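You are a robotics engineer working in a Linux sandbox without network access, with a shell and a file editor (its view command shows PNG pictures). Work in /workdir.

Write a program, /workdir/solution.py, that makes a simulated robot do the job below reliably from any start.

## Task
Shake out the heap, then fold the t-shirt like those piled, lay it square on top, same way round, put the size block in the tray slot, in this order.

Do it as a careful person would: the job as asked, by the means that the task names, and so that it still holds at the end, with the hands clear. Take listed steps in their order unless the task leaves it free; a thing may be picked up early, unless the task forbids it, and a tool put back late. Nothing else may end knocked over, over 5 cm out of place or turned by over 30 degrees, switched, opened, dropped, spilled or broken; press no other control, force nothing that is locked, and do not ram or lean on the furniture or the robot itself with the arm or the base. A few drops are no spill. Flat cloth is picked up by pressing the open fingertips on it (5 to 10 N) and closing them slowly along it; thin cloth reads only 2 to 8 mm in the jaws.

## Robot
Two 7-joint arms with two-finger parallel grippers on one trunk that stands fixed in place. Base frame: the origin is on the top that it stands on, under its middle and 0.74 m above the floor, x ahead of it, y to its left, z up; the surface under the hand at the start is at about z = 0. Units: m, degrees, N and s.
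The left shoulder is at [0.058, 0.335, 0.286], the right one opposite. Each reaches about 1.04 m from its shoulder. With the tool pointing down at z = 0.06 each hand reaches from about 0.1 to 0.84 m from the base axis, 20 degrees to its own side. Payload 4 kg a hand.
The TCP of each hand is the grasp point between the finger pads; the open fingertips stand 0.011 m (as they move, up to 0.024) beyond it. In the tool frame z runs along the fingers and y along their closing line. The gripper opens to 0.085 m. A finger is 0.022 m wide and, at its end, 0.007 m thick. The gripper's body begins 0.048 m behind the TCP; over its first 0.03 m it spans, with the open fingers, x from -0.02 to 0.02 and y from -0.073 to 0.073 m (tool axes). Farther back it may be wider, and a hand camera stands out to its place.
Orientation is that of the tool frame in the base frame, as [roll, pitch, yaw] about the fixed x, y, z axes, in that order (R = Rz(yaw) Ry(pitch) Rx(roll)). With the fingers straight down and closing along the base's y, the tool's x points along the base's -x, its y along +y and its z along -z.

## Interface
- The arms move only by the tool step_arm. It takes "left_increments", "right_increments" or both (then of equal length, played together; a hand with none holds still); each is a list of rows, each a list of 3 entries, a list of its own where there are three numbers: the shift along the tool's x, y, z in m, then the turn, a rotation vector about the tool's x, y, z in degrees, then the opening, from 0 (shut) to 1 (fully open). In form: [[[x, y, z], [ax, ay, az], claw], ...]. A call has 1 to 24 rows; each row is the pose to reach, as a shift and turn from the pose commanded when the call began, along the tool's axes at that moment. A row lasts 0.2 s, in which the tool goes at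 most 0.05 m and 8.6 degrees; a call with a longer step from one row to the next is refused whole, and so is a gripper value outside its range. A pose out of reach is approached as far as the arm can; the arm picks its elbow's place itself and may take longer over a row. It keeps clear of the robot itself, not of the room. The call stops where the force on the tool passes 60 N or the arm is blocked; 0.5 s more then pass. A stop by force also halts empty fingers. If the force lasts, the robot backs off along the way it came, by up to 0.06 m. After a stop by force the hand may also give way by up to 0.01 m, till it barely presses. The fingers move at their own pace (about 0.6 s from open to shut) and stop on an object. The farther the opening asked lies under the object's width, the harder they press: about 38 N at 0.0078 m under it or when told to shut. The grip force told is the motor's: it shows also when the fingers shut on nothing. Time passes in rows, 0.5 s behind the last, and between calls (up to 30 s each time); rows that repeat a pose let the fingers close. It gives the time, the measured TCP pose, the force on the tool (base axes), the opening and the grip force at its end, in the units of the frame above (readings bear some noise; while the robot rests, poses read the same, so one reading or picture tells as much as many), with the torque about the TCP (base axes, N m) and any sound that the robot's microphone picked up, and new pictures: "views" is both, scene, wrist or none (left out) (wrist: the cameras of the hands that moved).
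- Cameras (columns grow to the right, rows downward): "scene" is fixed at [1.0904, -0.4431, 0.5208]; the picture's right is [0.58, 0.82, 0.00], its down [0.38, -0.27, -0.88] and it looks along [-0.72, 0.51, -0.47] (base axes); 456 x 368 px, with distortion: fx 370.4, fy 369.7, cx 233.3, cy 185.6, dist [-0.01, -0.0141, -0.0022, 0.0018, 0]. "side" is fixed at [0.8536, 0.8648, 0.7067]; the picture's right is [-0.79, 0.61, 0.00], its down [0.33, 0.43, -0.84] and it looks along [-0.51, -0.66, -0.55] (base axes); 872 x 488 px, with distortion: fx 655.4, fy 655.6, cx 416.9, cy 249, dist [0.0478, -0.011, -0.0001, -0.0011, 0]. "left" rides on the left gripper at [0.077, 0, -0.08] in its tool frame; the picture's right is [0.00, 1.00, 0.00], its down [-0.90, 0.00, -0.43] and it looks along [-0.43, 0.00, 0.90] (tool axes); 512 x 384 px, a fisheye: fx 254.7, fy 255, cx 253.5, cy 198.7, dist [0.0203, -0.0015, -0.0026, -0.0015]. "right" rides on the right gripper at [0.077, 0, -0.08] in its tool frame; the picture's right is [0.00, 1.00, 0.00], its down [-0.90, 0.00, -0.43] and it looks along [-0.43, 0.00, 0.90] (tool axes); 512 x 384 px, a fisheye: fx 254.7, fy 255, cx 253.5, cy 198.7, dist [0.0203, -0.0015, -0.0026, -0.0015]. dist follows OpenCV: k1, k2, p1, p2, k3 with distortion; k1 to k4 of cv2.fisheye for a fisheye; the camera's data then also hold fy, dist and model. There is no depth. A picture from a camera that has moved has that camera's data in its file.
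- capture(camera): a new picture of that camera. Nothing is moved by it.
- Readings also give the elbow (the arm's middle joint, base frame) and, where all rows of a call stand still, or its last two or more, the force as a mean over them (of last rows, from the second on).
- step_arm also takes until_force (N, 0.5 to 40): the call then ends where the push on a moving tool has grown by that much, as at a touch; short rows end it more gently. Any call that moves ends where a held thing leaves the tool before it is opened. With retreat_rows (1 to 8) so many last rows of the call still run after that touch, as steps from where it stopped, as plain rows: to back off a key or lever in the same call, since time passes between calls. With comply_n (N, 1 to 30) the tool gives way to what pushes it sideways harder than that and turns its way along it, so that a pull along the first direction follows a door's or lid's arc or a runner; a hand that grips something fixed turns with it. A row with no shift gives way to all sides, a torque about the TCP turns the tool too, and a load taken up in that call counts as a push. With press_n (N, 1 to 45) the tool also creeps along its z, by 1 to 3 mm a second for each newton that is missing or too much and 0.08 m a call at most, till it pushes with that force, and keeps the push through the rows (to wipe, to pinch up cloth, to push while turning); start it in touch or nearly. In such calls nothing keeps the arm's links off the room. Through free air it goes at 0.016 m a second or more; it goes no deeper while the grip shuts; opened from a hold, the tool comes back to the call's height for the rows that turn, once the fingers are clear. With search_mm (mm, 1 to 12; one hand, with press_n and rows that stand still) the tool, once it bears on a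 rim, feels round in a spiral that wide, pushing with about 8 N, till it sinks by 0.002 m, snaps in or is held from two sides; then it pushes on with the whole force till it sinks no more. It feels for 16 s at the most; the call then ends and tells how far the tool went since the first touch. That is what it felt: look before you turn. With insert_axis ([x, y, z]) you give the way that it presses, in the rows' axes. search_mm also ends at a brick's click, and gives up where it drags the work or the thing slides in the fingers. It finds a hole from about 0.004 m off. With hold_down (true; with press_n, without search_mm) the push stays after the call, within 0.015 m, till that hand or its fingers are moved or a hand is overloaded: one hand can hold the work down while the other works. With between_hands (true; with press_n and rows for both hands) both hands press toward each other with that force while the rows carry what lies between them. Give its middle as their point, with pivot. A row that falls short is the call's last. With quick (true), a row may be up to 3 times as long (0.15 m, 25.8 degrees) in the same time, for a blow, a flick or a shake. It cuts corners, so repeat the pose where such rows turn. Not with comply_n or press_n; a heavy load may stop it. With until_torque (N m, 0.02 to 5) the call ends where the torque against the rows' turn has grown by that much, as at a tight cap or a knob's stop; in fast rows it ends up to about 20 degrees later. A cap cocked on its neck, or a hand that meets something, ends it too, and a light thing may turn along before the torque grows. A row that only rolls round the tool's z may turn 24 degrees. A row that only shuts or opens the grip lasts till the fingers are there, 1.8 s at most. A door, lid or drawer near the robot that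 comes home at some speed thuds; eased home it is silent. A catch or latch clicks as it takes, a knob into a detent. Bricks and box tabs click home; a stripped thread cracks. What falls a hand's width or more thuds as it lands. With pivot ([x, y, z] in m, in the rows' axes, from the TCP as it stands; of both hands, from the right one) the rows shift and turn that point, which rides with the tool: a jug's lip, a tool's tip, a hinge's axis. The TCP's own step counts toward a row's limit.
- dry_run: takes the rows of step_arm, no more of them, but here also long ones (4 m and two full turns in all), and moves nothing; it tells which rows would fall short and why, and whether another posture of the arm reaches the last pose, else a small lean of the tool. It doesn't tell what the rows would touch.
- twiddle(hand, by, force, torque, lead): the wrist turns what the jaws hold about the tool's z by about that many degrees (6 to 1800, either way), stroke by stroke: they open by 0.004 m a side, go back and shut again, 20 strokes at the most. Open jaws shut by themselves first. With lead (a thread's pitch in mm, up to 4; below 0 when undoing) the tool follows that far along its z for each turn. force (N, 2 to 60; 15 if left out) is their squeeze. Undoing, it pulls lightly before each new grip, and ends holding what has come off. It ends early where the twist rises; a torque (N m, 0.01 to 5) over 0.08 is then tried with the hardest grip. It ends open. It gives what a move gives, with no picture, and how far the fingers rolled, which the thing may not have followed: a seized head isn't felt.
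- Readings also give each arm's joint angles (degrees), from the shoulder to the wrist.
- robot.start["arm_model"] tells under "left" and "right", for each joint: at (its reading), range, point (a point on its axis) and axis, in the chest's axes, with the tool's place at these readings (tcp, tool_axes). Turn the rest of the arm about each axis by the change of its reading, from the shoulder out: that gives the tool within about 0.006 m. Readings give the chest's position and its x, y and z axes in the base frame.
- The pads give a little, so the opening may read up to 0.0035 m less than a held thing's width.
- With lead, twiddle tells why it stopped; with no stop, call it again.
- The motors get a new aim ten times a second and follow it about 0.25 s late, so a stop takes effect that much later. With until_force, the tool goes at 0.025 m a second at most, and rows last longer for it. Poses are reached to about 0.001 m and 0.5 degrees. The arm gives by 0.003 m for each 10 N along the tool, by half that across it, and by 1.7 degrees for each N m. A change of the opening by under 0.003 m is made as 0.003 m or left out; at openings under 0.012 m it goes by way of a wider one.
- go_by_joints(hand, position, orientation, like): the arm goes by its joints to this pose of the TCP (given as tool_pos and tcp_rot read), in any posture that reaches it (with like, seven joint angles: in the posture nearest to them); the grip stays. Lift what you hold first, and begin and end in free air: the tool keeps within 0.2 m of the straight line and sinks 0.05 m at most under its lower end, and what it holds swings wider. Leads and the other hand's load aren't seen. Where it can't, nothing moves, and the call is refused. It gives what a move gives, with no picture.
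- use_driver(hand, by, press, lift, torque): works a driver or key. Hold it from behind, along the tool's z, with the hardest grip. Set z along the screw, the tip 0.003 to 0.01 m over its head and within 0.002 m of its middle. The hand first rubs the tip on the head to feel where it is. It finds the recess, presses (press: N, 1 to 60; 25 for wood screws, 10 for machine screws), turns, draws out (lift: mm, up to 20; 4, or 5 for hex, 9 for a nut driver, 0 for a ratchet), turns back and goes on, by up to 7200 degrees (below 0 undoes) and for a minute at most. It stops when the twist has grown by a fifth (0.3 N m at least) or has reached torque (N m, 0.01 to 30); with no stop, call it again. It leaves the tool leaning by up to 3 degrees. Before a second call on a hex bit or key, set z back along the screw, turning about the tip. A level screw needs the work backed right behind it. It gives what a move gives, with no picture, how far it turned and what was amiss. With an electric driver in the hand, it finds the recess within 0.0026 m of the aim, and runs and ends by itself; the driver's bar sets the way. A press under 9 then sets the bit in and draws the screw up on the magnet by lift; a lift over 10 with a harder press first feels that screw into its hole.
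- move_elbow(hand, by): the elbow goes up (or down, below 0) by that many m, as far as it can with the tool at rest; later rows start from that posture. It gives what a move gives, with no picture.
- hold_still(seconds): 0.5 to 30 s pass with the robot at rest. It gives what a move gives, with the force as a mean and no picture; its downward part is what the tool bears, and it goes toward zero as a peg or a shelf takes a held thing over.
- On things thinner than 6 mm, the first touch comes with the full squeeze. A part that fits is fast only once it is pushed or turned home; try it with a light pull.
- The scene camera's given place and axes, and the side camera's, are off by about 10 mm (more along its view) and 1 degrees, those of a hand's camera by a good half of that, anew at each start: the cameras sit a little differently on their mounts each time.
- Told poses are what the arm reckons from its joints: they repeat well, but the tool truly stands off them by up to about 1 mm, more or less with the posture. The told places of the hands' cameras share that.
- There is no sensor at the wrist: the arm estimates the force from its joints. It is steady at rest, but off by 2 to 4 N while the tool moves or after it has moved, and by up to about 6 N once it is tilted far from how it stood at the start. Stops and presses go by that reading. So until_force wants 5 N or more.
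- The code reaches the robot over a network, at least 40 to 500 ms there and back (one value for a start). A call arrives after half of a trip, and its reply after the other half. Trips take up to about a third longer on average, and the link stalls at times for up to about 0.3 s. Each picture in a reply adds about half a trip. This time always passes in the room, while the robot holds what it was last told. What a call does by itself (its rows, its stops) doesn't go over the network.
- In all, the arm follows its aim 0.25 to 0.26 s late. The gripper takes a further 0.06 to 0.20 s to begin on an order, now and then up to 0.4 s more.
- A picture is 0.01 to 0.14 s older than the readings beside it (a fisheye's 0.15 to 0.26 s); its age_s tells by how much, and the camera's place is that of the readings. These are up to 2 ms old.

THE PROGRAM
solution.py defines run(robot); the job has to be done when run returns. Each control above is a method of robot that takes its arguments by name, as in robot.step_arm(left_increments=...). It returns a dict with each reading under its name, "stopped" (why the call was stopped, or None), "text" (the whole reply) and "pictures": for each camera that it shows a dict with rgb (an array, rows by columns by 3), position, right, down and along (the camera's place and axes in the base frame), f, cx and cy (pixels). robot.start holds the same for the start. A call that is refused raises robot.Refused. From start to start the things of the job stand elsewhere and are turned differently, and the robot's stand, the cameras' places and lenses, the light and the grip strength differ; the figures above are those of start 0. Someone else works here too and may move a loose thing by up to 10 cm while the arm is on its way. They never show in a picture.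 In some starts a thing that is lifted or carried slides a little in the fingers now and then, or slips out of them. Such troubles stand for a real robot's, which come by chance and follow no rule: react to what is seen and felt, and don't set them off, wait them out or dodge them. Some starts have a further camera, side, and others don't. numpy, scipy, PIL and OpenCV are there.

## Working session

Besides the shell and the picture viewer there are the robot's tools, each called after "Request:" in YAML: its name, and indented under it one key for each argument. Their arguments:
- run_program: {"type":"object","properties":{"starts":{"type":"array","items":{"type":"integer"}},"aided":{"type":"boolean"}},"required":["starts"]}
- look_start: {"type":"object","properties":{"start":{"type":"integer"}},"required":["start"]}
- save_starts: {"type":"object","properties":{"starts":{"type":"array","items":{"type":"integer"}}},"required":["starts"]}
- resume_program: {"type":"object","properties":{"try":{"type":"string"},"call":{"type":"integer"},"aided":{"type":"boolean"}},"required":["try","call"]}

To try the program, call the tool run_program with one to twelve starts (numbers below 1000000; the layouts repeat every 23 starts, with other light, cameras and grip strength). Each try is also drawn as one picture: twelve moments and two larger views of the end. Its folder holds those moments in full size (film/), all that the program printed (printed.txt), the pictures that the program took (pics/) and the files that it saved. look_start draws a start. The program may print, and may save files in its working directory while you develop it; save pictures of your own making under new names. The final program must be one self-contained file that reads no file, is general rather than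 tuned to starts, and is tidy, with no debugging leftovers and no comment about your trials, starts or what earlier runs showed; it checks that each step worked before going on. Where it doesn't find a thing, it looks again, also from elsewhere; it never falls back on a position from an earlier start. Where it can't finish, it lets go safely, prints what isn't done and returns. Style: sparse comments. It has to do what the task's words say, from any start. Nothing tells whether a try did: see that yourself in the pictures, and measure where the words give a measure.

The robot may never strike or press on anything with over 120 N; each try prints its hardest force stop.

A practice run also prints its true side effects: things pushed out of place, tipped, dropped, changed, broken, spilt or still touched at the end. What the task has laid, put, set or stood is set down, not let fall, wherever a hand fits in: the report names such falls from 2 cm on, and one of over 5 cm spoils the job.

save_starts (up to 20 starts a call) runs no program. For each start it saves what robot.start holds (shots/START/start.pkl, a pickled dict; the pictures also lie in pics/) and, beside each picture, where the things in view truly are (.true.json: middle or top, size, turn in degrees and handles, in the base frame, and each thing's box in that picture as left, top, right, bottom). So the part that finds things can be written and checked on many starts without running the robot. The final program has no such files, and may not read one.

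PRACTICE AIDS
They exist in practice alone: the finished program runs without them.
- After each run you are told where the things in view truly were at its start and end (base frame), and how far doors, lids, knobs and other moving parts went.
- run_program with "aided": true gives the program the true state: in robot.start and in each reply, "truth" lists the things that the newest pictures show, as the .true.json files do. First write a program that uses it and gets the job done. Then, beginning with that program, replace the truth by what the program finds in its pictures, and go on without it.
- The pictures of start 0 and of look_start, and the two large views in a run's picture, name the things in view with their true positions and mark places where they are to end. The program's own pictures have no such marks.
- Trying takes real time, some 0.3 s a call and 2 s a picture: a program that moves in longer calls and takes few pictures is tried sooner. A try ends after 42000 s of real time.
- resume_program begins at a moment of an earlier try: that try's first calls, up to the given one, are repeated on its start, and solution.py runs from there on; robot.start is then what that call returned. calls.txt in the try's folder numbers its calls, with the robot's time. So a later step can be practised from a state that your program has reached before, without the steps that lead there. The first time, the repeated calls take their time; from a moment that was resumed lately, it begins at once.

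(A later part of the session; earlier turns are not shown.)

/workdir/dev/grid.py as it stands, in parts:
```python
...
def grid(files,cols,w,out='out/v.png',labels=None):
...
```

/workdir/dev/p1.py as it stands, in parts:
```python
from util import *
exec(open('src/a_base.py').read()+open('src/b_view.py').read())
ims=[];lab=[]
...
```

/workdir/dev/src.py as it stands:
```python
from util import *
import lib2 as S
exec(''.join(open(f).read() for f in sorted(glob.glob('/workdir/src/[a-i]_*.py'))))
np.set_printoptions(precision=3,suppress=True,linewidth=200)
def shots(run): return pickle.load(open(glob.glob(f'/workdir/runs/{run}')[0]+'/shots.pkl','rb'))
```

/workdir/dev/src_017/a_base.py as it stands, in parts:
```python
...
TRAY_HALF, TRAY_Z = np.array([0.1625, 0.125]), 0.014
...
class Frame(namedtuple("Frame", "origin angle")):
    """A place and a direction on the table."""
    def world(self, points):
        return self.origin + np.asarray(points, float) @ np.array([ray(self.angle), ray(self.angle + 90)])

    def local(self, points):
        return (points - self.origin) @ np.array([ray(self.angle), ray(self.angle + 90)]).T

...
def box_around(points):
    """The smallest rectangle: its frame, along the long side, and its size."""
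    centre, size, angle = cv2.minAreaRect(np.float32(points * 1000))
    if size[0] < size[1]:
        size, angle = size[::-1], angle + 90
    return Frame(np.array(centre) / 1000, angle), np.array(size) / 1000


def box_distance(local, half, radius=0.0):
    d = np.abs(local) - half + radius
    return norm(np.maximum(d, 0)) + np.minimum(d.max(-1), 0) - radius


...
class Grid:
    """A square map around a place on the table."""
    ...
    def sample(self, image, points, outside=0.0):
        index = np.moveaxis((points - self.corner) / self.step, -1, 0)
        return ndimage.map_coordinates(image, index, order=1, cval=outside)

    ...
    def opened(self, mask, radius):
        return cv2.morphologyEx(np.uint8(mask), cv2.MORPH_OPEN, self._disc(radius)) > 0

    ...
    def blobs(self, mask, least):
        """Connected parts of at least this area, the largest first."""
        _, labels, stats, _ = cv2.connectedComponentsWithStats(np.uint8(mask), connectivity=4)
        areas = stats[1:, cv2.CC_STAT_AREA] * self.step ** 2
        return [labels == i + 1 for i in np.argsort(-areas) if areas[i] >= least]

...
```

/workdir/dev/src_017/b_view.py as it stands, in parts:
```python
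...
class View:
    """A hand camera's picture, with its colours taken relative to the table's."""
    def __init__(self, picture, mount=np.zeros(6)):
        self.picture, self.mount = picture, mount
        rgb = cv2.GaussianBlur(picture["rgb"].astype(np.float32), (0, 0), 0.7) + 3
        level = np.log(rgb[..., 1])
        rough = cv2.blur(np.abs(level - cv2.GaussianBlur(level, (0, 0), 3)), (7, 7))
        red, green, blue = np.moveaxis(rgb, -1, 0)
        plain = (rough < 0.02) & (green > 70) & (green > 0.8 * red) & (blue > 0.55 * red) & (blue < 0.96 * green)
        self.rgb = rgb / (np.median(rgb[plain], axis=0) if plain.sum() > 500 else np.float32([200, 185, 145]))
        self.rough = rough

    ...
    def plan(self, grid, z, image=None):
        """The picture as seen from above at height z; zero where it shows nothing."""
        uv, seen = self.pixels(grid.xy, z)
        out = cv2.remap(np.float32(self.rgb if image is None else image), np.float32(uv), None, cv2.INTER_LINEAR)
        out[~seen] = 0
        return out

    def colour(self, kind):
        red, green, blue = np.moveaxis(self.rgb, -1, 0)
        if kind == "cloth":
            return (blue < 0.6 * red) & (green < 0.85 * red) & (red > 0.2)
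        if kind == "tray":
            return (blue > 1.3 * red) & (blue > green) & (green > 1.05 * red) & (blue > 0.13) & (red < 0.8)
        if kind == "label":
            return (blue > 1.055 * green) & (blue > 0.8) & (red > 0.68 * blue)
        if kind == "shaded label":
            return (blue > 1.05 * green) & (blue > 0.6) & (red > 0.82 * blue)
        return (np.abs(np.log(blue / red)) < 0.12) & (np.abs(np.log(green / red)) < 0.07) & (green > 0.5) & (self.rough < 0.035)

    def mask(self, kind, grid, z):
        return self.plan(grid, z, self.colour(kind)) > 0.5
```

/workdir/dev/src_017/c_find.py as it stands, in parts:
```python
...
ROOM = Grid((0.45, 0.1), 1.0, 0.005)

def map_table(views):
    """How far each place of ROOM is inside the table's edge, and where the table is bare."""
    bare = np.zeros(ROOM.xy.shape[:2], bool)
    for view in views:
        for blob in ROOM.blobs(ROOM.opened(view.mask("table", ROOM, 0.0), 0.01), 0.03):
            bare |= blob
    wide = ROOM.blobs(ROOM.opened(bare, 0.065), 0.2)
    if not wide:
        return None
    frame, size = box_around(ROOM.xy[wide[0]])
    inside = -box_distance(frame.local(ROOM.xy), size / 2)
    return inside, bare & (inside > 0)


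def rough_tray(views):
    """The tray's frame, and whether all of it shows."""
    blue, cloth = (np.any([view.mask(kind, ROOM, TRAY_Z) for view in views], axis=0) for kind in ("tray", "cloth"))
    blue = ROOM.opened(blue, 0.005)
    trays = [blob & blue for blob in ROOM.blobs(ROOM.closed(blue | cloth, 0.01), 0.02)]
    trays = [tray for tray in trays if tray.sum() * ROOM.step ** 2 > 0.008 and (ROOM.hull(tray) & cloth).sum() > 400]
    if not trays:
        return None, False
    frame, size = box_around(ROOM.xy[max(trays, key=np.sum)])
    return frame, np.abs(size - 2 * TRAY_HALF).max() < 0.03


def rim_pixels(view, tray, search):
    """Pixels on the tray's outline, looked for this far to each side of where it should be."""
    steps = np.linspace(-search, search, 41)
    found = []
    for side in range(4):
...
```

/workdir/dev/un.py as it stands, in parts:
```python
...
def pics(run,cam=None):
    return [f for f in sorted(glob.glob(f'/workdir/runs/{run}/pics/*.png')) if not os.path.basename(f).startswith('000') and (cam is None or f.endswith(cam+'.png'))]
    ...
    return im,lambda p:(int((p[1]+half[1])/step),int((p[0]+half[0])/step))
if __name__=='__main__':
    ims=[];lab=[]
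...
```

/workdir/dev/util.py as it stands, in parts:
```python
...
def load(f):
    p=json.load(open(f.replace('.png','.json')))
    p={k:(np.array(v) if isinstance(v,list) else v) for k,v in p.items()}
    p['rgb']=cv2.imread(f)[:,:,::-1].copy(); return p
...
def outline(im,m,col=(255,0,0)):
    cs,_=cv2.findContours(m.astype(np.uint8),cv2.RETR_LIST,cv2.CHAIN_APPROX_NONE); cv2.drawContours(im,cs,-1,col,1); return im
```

View /workdir/runs/017_start78/film.png

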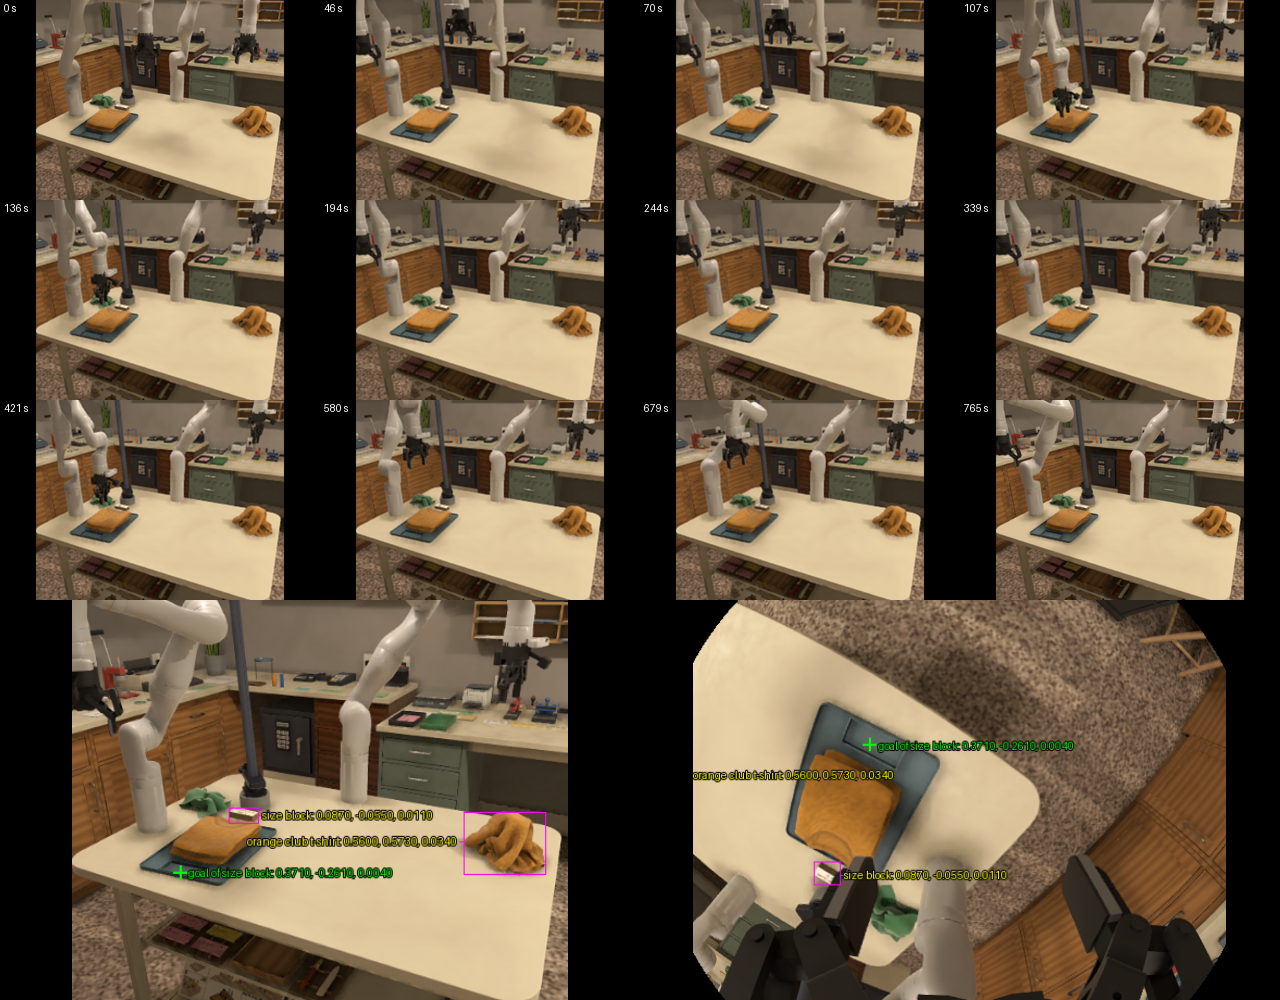

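```bash
cd /workdir && cat > dev/f78.py <<'EOF'
from un import *
run=sys.argv[1]; F=pics(run); print([os.path.basename(f) for f in F[:18]])
V=[View(load(f)) for f in F[:8]]
table,bare=map_table(V)
ims=[bgr(v.picture['rgb']) for v in V]; lab=[os.path.basename(f) for f in F[:8]]
for v in V:
    m=v.mask('table',ROOM,0.0); im=bgr(v.plan(ROOM,0,v.picture['rgb'])); im[m]=(im[m]*0.6+(0,100,0)).astype(np.uint8); ims.append(im[::-1,::-1].copy()); lab.append('')
ims.append(np.dstack([(table>0)*255,bare*255,ROOM.opened(bare,0.065)*255]).astype(np.uint8)[::-1,::-1].copy()); lab.append('table')
for f in F[9:12]: ims.append(bgr(load(f)['rgb'])); lab.append(os.path.basename(f))
grid(ims,4,380,labels=lab)
EOF
python dev/f78.py 017_start78
```

```text
['006_left.png', '007_right.png', '009_left.png', '010_right.png', '013_right.png', '015_right.png', '018_right.png', '020_left.png', '023_right.png', '025_left.png', '027_left.png', '030_left.png', '032_left.png', '035_left.png', '037_right.png', '045_left.png', '047_left.png', '050_left.png']
```

View /workdir/out/v.png

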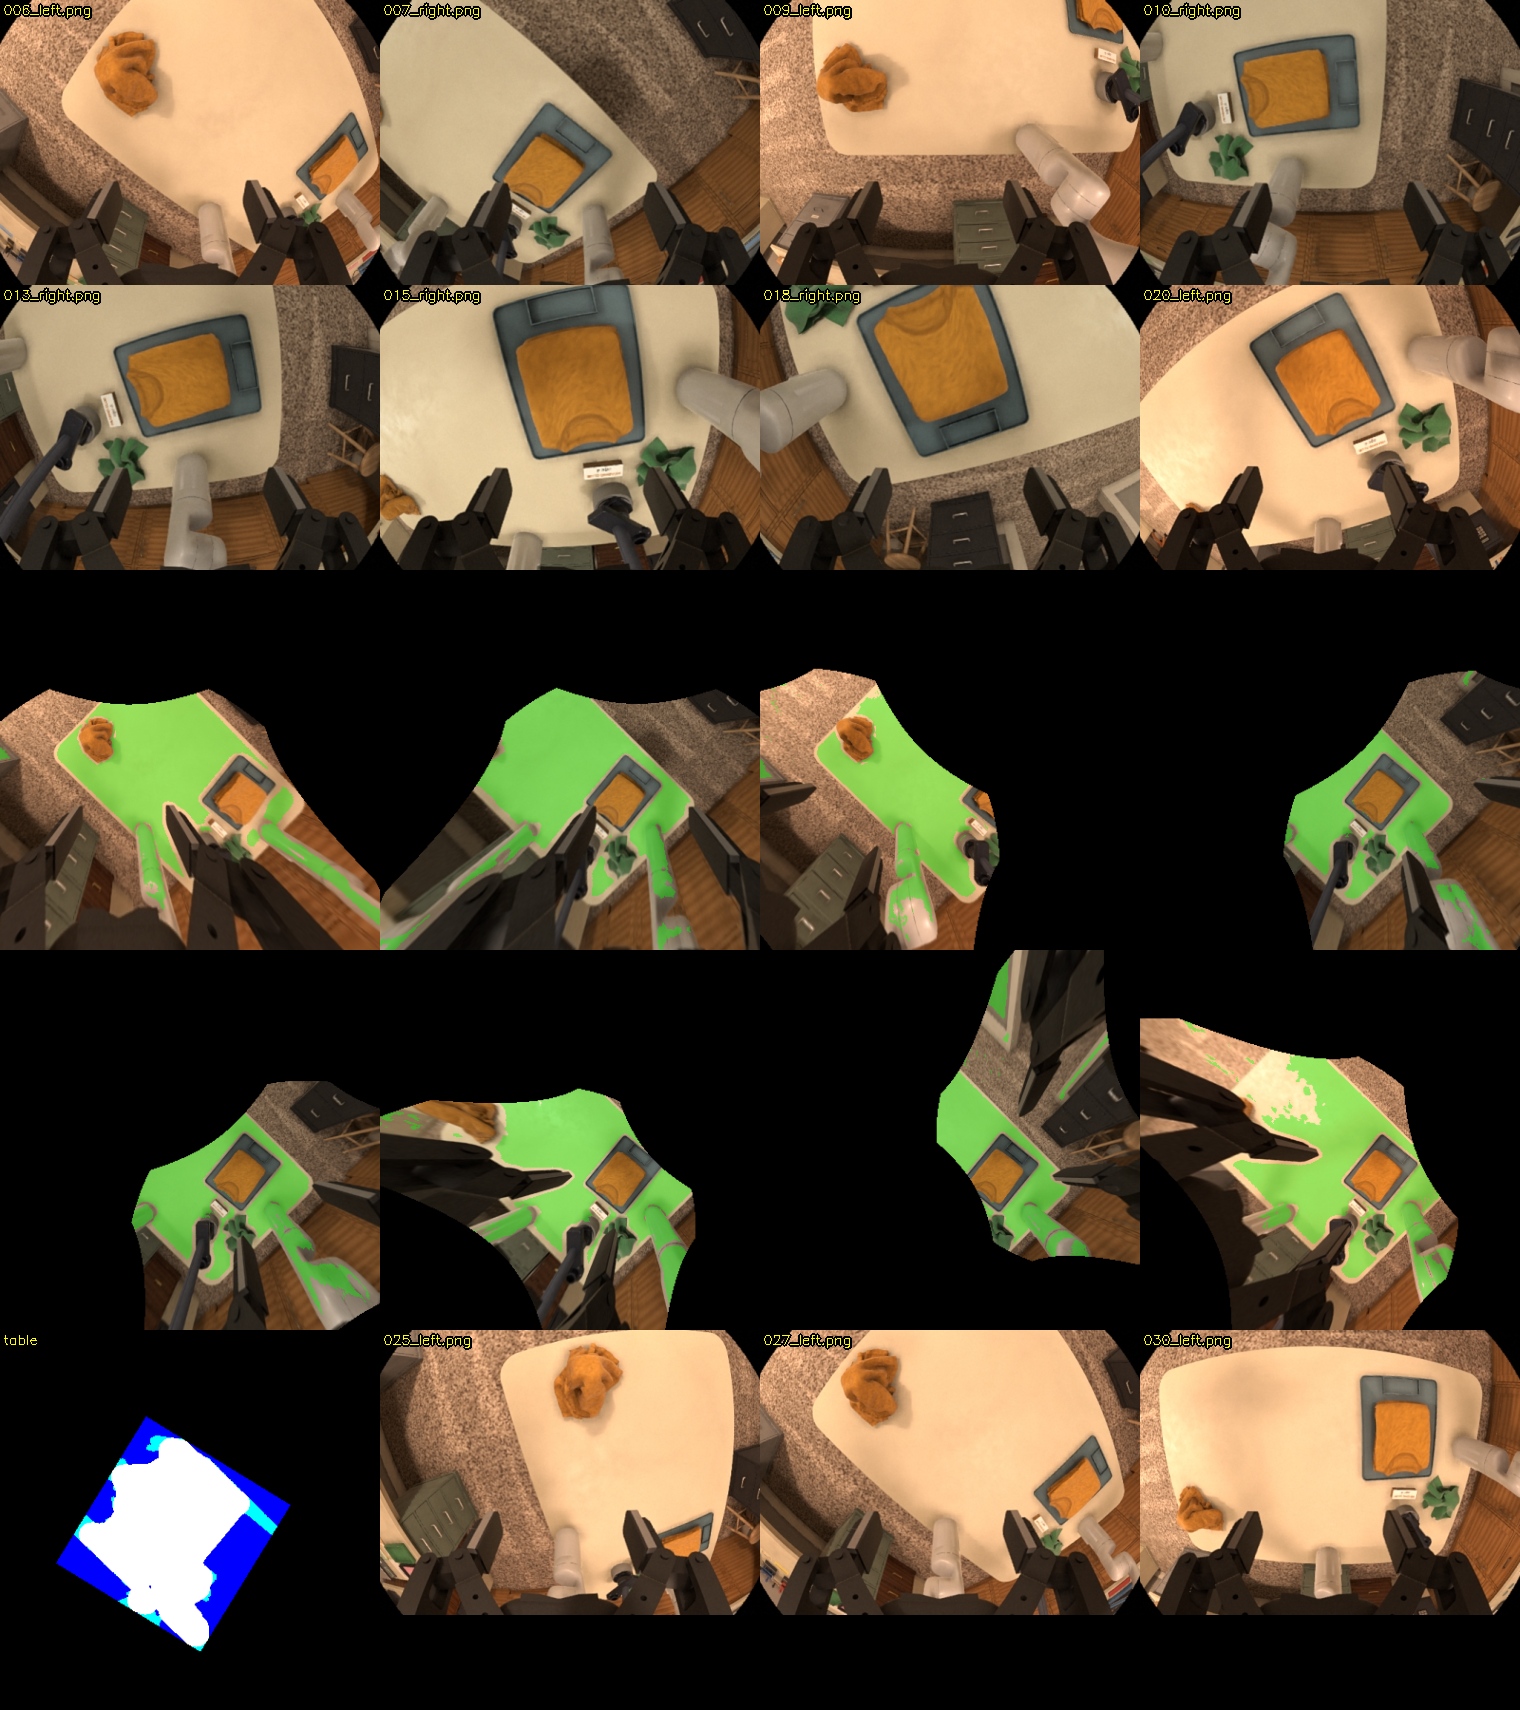

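```bash
cd /workdir && cat > dev/f78b.py <<'EOF'
from un import *
run=sys.argv[1]; F=pics(run)
V=[View(load(f)) for f in F[:8]]
table,bare=map_table(V); tray=rough_tray(V[4:5])[0]
ims=[];lab=[]
for f in F[9:14]:
    v=View(load(f)); p=v.picture
    print(os.path.basename(f),'white',((p['rgb'][100,256]+3.)/v.rgb[100,256]).round(),'pos',p['position'])
    around=np.array([0.5,0.5]); g=Grid(around,0.55,0.002); inside=ROOM.sample(table,g.xy,-1)
    m=v.mask('cloth',g,0.04)&(box_distance(tray.local(g.xy),TRAY_HALF)>0)
    for b in g.blobs(g.opened(m,0.003),0.008): print('   blob',round(b.sum()*g.step**2,3),g.xy[b].mean(0),'inside',np.mean(inside[b]>0).round(2))
    im=bgr(v.plan(g,0.04,p['rgb'])); ims.append(outline(outline(im,m),inside>0,(0,255,0))[::-1,::-1].copy()); lab.append(os.path.basename(f))
grid(ims,3,500,labels=lab)
EOF
python dev/f78b.py 017_start78
```

```text
025_left.png white [242. 194. 124.] pos [0.477 0.593 0.553]
   blob 0.024 [0.545 0.58 ] inside 0.65
027_left.png white [258. 211. 156.] pos [0.53  0.357 0.551]
   blob 0.026 [0.553 0.571] inside 0.67
030_left.png white [257. 215. 160.] pos [ 0.473 -0.046  0.554]
   blob 0.035 [0.561 0.572] inside 0.61
032_left.png white [259. 212. 160.] pos [0.597 0.532 0.555]
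   blob 0.024 [0.557 0.576] inside 0.63
035_left.png white [256. 206. 153.] pos [0.476 0.695 0.554]
   blob 0.025 [0.544 0.585] inside 0.62
```

View /workdir/out/v.png

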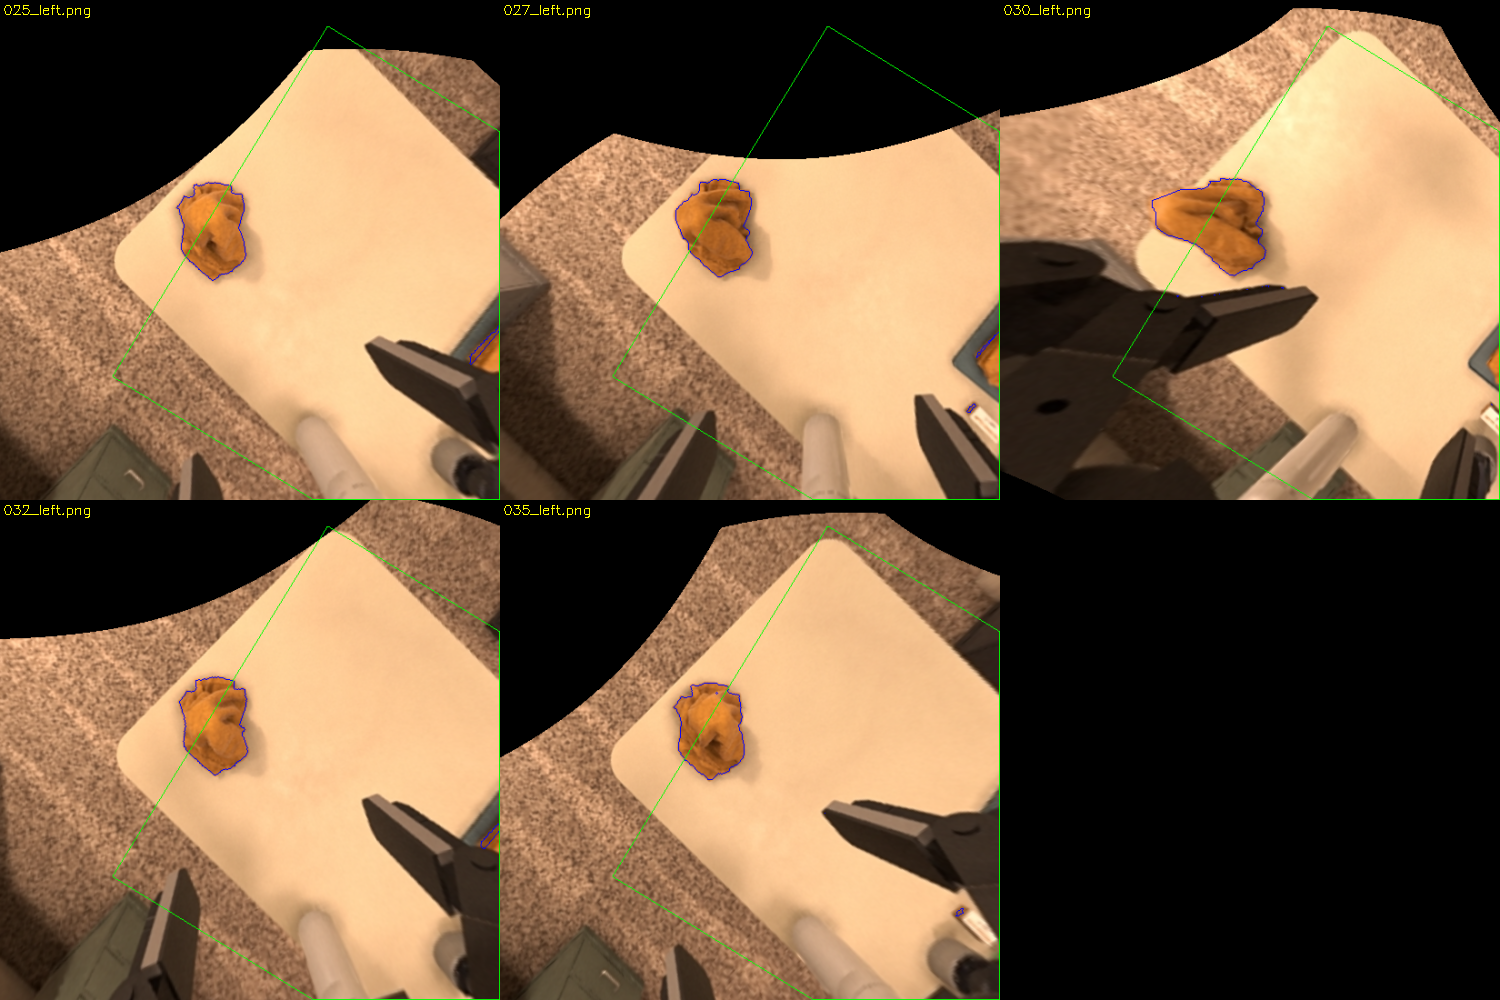

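```bash
cd /workdir && python - <<'EOF'
s=open('src/c_find.py').read()
a=s.index('    wide = ROOM.blobs'); b=s.index('    return inside, bare')
s=s[:a]+'''    tops = ROOM.blobs(bare, 0.2)
    if not tops:
        return None
    top, middle, grid = np.float32(tops[0]), ROOM.xy[tops[0]].mean(0), Grid((0, 0), 1.0, 0.008)

    def profiles(angle):
        turned = ROOM.sample(top, Frame(middle, angle).world(grid.xy))
        return np.array([turned.sum(1), turned.sum(0)])

    angle = max(range(90), key=lambda angle: np.sum(np.diff(profiles(angle)) ** 2))
    ends = np.array([np.flatnonzero(p > 0.33 * p.max())[[0, -1]] for p in profiles(angle)]) * grid.step + grid.corner[:, None]
    inside = -box_distance(Frame(middle, angle).local(ROOM.xy) - ends.mean(1), (ends[:, 1] - ends[:, 0] + grid.step) / 2)
'''+s[b:]
open('src/c_find.py','w').write(s)
EOF
cat > dev/tb.py <<'EOF'
from un import *
from multiprocessing import Pool
import time
def one(run):
    F=pics(run)[:8]
    V=[View(load(f)) for f in F]; t=time.time()
    table,bare=map_table(V); t=time.time()-t
    fr,size=box_around(ROOM.xy[table>0])
    im=np.zeros(ROOM.xy.shape[:2]+(3,),np.uint8)
    for v in V[3::-1]:
        p=bgr(v.plan(ROOM,0,v.picture['rgb'])); m=p.max(-1)>im.max(-1); im[m]=p[m]
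    im=outline(im,table>0,(0,255,0))[::-1,::-1][50:330,40:360].copy()
    W=[]
    for v in V:
        m=v.colour('table'); w=np.median(v.picture['rgb'][m],0)+3. if m.sum() else np.zeros(3); W.append((w[1]/w[0],w[2]/w[0],w[2]/w[1],w[1],m.mean()))
    return run,size,fr.angle,im,np.array(W),t
if __name__=='__main__':
    runs=[r.split('/')[-1] for p in sys.argv[1:] for r in sorted(glob.glob(f'/workdir/runs/{p}_start*'))]
    R=Pool(2).map(one,runs)
    print(' '.join('%s:%.2fx%.2f'%(r[0][4:].replace('start',''),*r[1]) for r in R),'time',max(r[5] for r in R))
    W=np.concatenate([r[4] for r in R]); print('g/r b/r b/g g frac',W.min(0),W.max(0),np.percentile(W,[2,98],axis=0))
    grid([r[3] for r in R][:48],8,240,labels=[r[0] for r in R])
EOF
python dev/tb.py 017 013 014 016
```

```text
69:1.19x0.94 71:1.17x0.78 74:1.23x1.07 76:1.18x0.79 78:1.07x0.78 81:1.15x0.85 82:1.16x1.09 84:0.77x0.67 85:0.98x0.79 86:1.17x1.03 88:0.87x0.78 91:1.18x0.86 47:1.20x0.94 49:1.17x1.17 50:1.16x1.01 52:1.01x0.83 54:1.16x0.99 56:1.21x0.93 57:1.42x1.01 60:1.08x0.82 62:0.92x0.78 64:1.18x1.09 66:1.21x1.07 67:1.20x0.92 24:1.22x0.96 25:1.18x1.13 26:1.17x0.77 27:1.18x1.00 28:1.21x0.95 29:0.99x0.78 30:1.18x0.81 31:1.17x1.06 32:1.07x0.78 33:1.02x0.83 34:1.21x0.81 35:1.09x1.08 0:1.21x1.19 13:1.15x1.11 15:0.83x0.76 16:0.81x0.76 19:0.90x0.78 22:1.25x0.78 3:1.19x0.82 36:1.43x1.05 37:1.08x1.06 39:0.85x0.78 5:1.20x1.10 9:1.16x0.77 time 0.6715235710144043
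g/r b/r b/g g frac [  0.787   0.587   0.741 142.      0.15 ] [  0.988   0.833   0.844 255.      0.487] [[  0.845   0.642   0.761 152.98    0.193]
 [  0.946   0.785   0.837 239.      0.471]]
```

View /workdir/out/v.png

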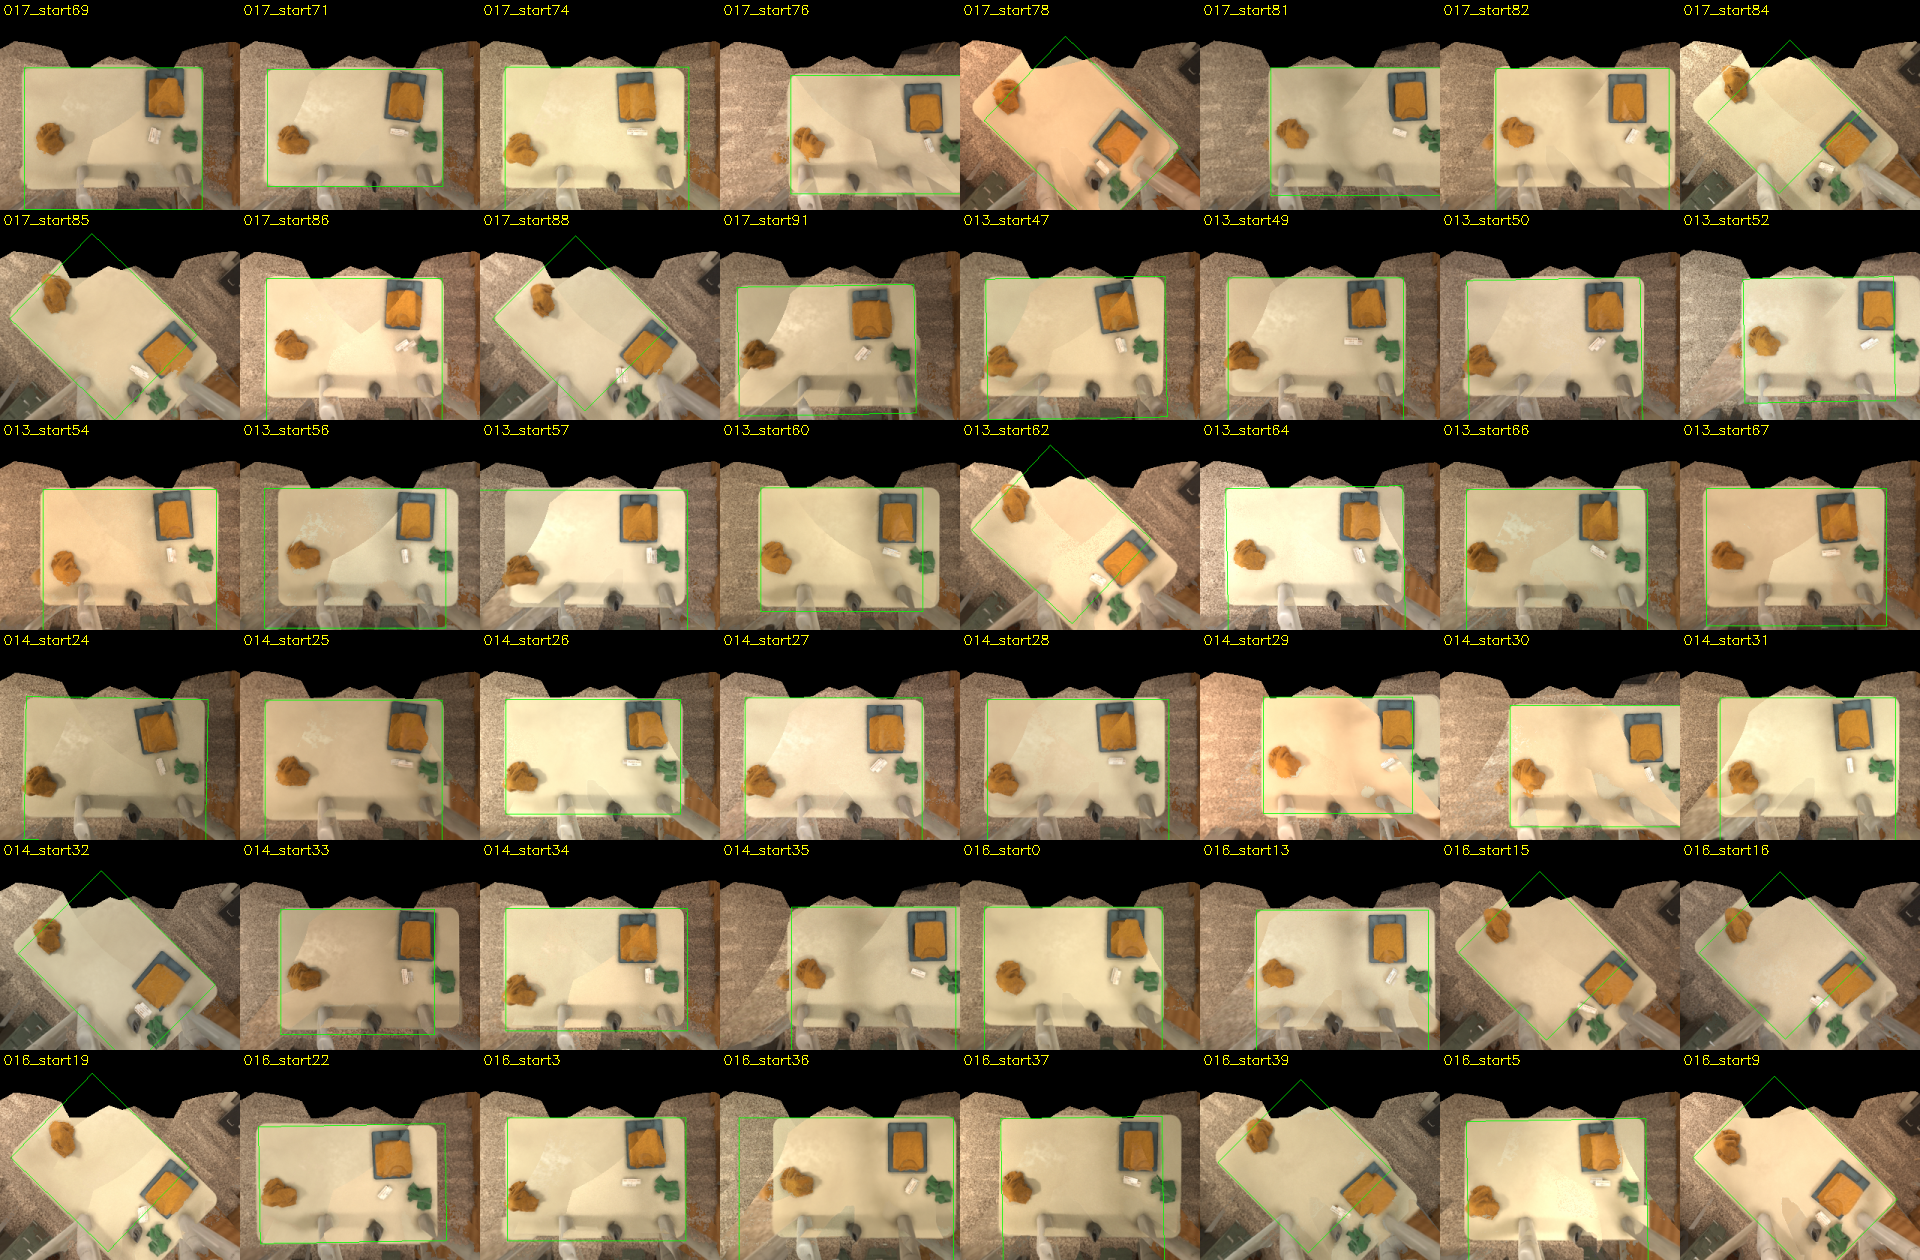

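```bash
cd /workdir && python - <<'EOF'
def sub(f,a,b):
    s=open(f).read(); assert s.count(a)==1,(f,a,s.count(a)); open(f,'w').write(s.replace(a,b))
s=open('src/c_find.py').read()
a=s.index('def map_table'); b=s.index('def rough_tray')
s=s[:a]+'''def map_table(views):
    """How far each place of ROOM is inside the table's edge, and where the table is bare."""
    bare = np.zeros(ROOM.xy.shape[:2], bool)
    for view in views:
        for blob in ROOM.blobs(ROOM.opened(view.mask("table", ROOM, 0.0), 0.01), 0.03):
            bare |= blob
    tops = ROOM.blobs(bare, 0.2)
    if not tops:
        return None
    votes = sum(view.plan(ROOM, 0.0, 1.0 * view.colour("table") - view.colour("floor")) for view in views)
    votes, middle, grid = np.clip(votes, -1, 1) - 0.1, ROOM.xy[tops[0]].mean(0), Grid((0, 0), 1.0, 0.008)

    def turned(angle):
        return ROOM.sample(votes, Frame(middle, angle).world(grid.xy), -0.1)

    def sharpness(image):
        return sum(np.sum(np.diff(image.sum(axis)) ** 2) for axis in (0, 1))

    angle = max(range(90), key=lambda angle: sharpness(turned(angle)))
    image, centre = turned(angle), len(grid.xy) // 2
    spans = np.array([(centre - 20, centre + 20)] * 2)
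    for axis in (0, 1, 0, 1):
        total = np.cumsum(np.moveaxis(image, axis, 0)[:, slice(*spans[1 - axis])].sum(1))
        spans[axis] = total[:centre].argmin(), centre + total[centre:].argmax()
    low, high = (spans.T + 0.5 - centre) * grid.step
    inside = -box_distance(Frame(middle, angle).local(ROOM.xy) - (low + high) / 2, (high - low) / 2)
    return inside, bare & (inside > 0)


'''+s[b:]
open('src/c_find.py','w').write(s)
sub('src/b_view.py','''        return (np.abs(np.log(blue / red)) < 0.12)''','''        if kind == "floor":
            return (np.abs(np.log(blue / red)) < 0.35) & (green > 0.2) & (self.rough > 0.035)
        return (np.abs(np.log(blue / red)) < 0.12)''')
sub('src/b_view.py','(green > 0.8 * red) & (blue > 0.55 * red)','(green > 0.73 * red) & (blue > 0.5 * red)')
EOF
python dev/tb.py 017 013 014 016
```

```text
69:1.17x0.74 71:1.15x0.73 74:1.17x0.76 76:1.15x0.74 78:0.82x0.76 81:1.15x0.73 82:1.17x0.74 84:0.85x0.76 85:0.78x0.76 86:1.16x0.75 88:0.82x0.75 91:1.16x0.77 47:1.15x0.75 49:1.16x0.72 50:1.16x0.74 52:1.14x0.75 54:1.14x0.71 56:1.16x0.73 57:1.16x0.74 60:1.17x0.76 62:0.77x0.77 64:1.16x0.74 66:1.16x0.73 67:1.16x0.75 24:1.16x0.74 25:1.16x0.73 26:1.15x0.72 27:1.17x0.74 28:1.16x0.74 29:1.13x0.74 30:1.15x0.74 31:1.17x0.73 32:0.86x0.78 33:1.17x0.74 34:1.16x0.76 35:1.16x0.74 0:1.17x0.74 13:1.16x0.74 15:0.81x0.75 16:0.78x0.76 19:0.84x0.75 22:1.16x0.73 3:1.16x0.75 36:1.18x0.76 37:1.16x0.75 39:0.76x0.71 5:1.15x0.72 9:0.84x0.76 time 0.9765520095825195
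g/r b/r b/g g frac [  0.787   0.582   0.74  142.      0.151] [  0.988   0.833   0.844 255.      0.487] [[  0.845   0.642   0.761 152.98    0.193]
 [  0.946   0.785   0.837 239.      0.471]]
```

View /workdir/out/v.png

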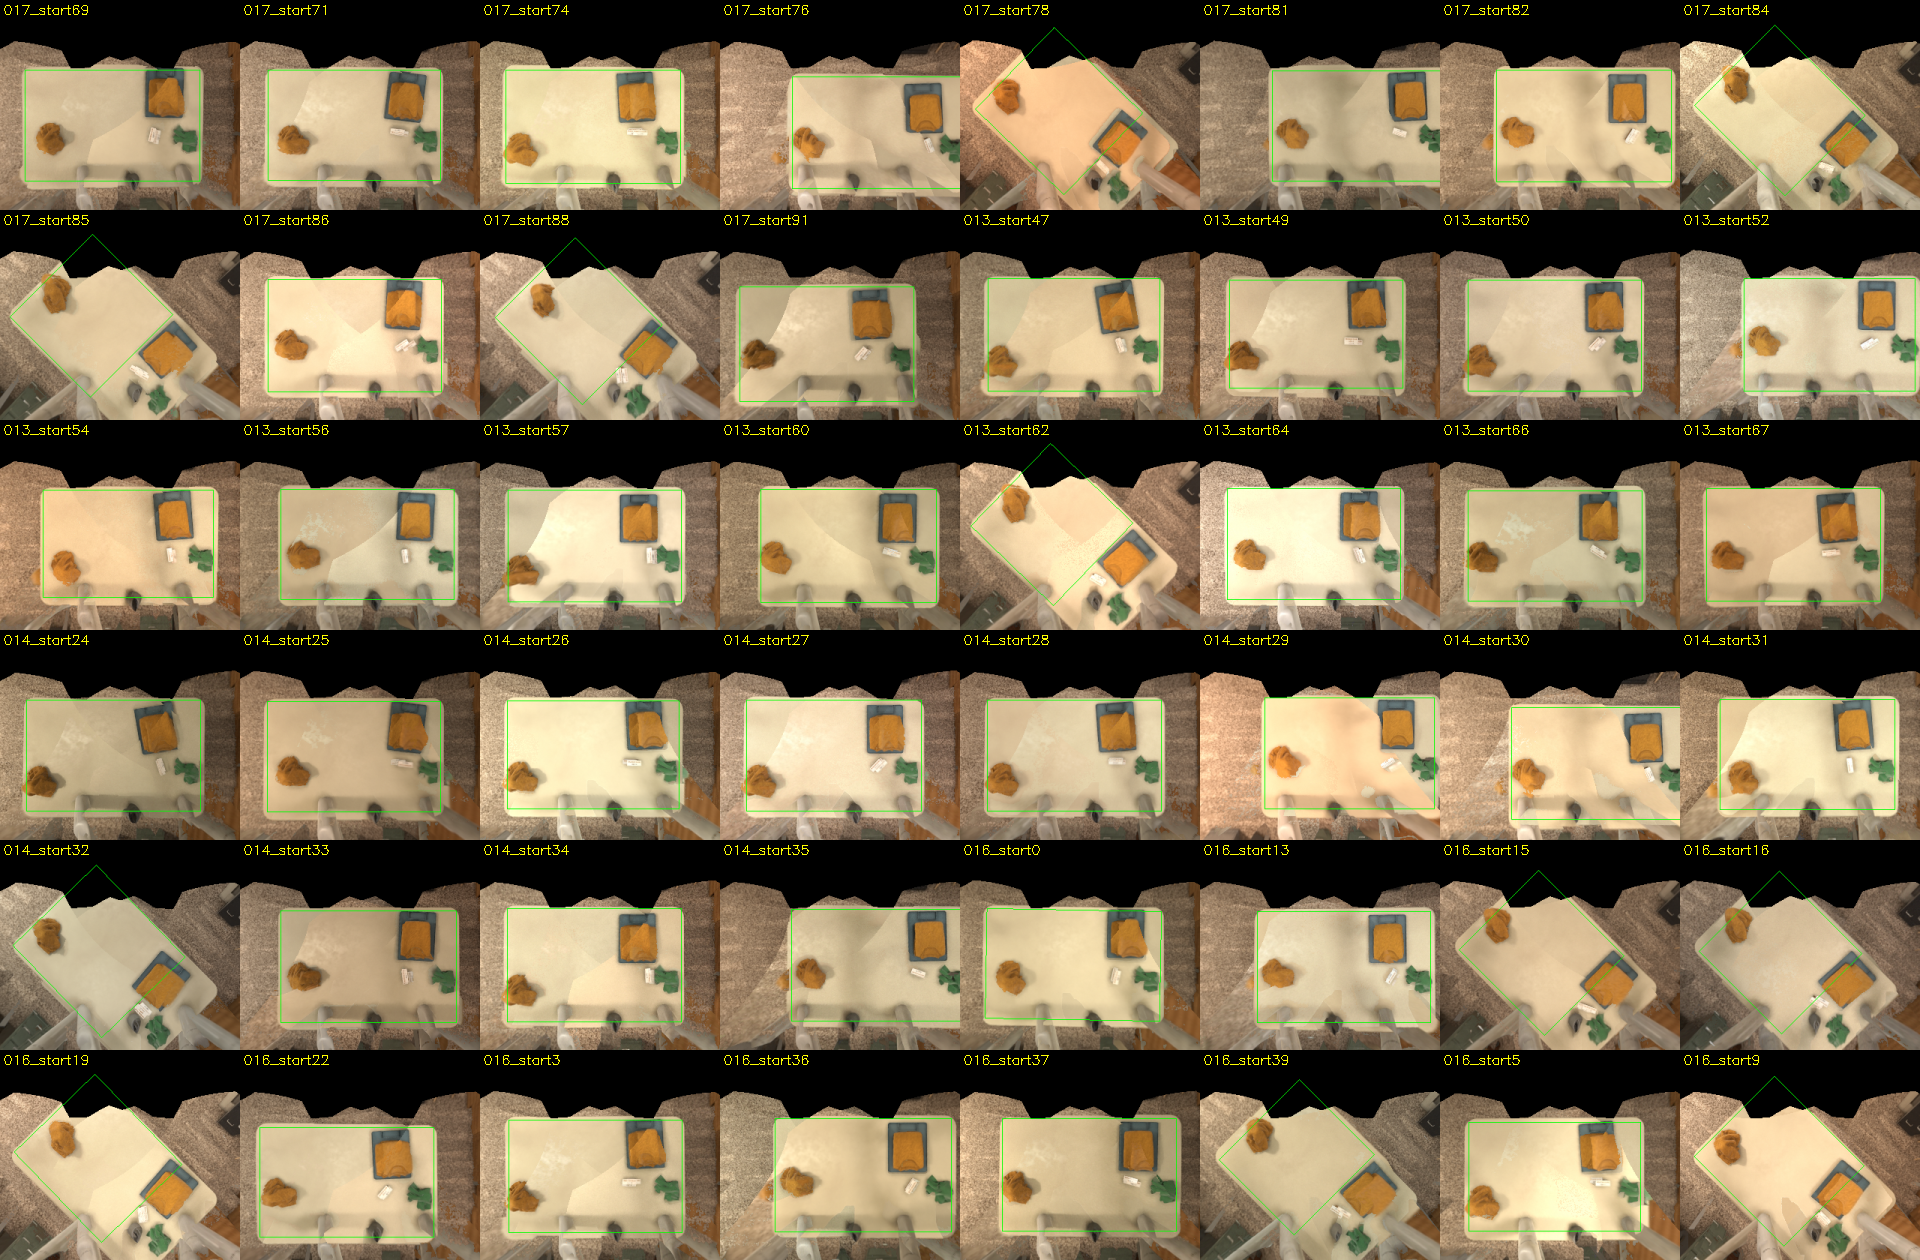

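```bash
cd /workdir; ls; ls src dev | head -150; wc -l src/*; cat fin.sh; cat mk.sh
```

```text
dev
fin.sh
mk.sh
out
pics
runs
shots
solution.py
src
start0
dev:
bl.py
cal.py
cal2.py
cal3.py
chk.py
combo.py
dry.py
e1.py
e2.py
e3.py
ends.py
f78.py
f78b.py
fake.py
grid.py
hang.py
hm.py
hm2.py
lab.py
lay.py
lay2.py
lc.py
lg.py
lib0.py
lib1.py
lib2.py
lt.py
lt2.py
lt3.py
lt4.py
lt5.py
m11.py
meas.py
mont.py
neat.py
op.py
op2.py
p1.py
p2.py
p3.py
p4.py
p5.py
seen.py
sh.py
solution_013.py
solution_017.py
src.py
src_010
src_011
src_012
src_013
src_017
stk.py
stk2.py
summ.py
summ2.py
t1.py
tb.py
un.py
util.py
v10.py
v11.py
v12.py
v13.py
v5.py
v6.py
v7.py
v8.py
v9.py

src:
a_base.py
b_view.py
c_find.py
d_arms.py
e_cell.py
f_handling.py
g_shirt.py
h_block.py
i_run.py
x1.py
x2.py
x3.py
x4.py
x5.py
x6.py
z_dev.py
  128 src/a_base.py
   69 src/b_view.py
  202 src/c_find.py
  238 src/d_arms.py
   93 src/e_cell.py
   92 src/f_handling.py
  190 src/g_shirt.py
  139 src/h_block.py
   34 src/i_run.py
   18 src/x1.py
   53 src/x2.py
   40 src/x3.py
   61 src/x4.py
   24 src/x5.py
   19 src/x6.py
   53 src/z_dev.py
 1453 total
#!/bin/bash
cd /workdir; cat src/[a-i]_*.py > solution.py; python -m pyflakes solution.py 2>/dev/null; wc -l solution.py
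#!/bin/bash
cd /workdir; cat src/[a-i]_*.py src/z_dev.py src/$1.py > solution.py
```

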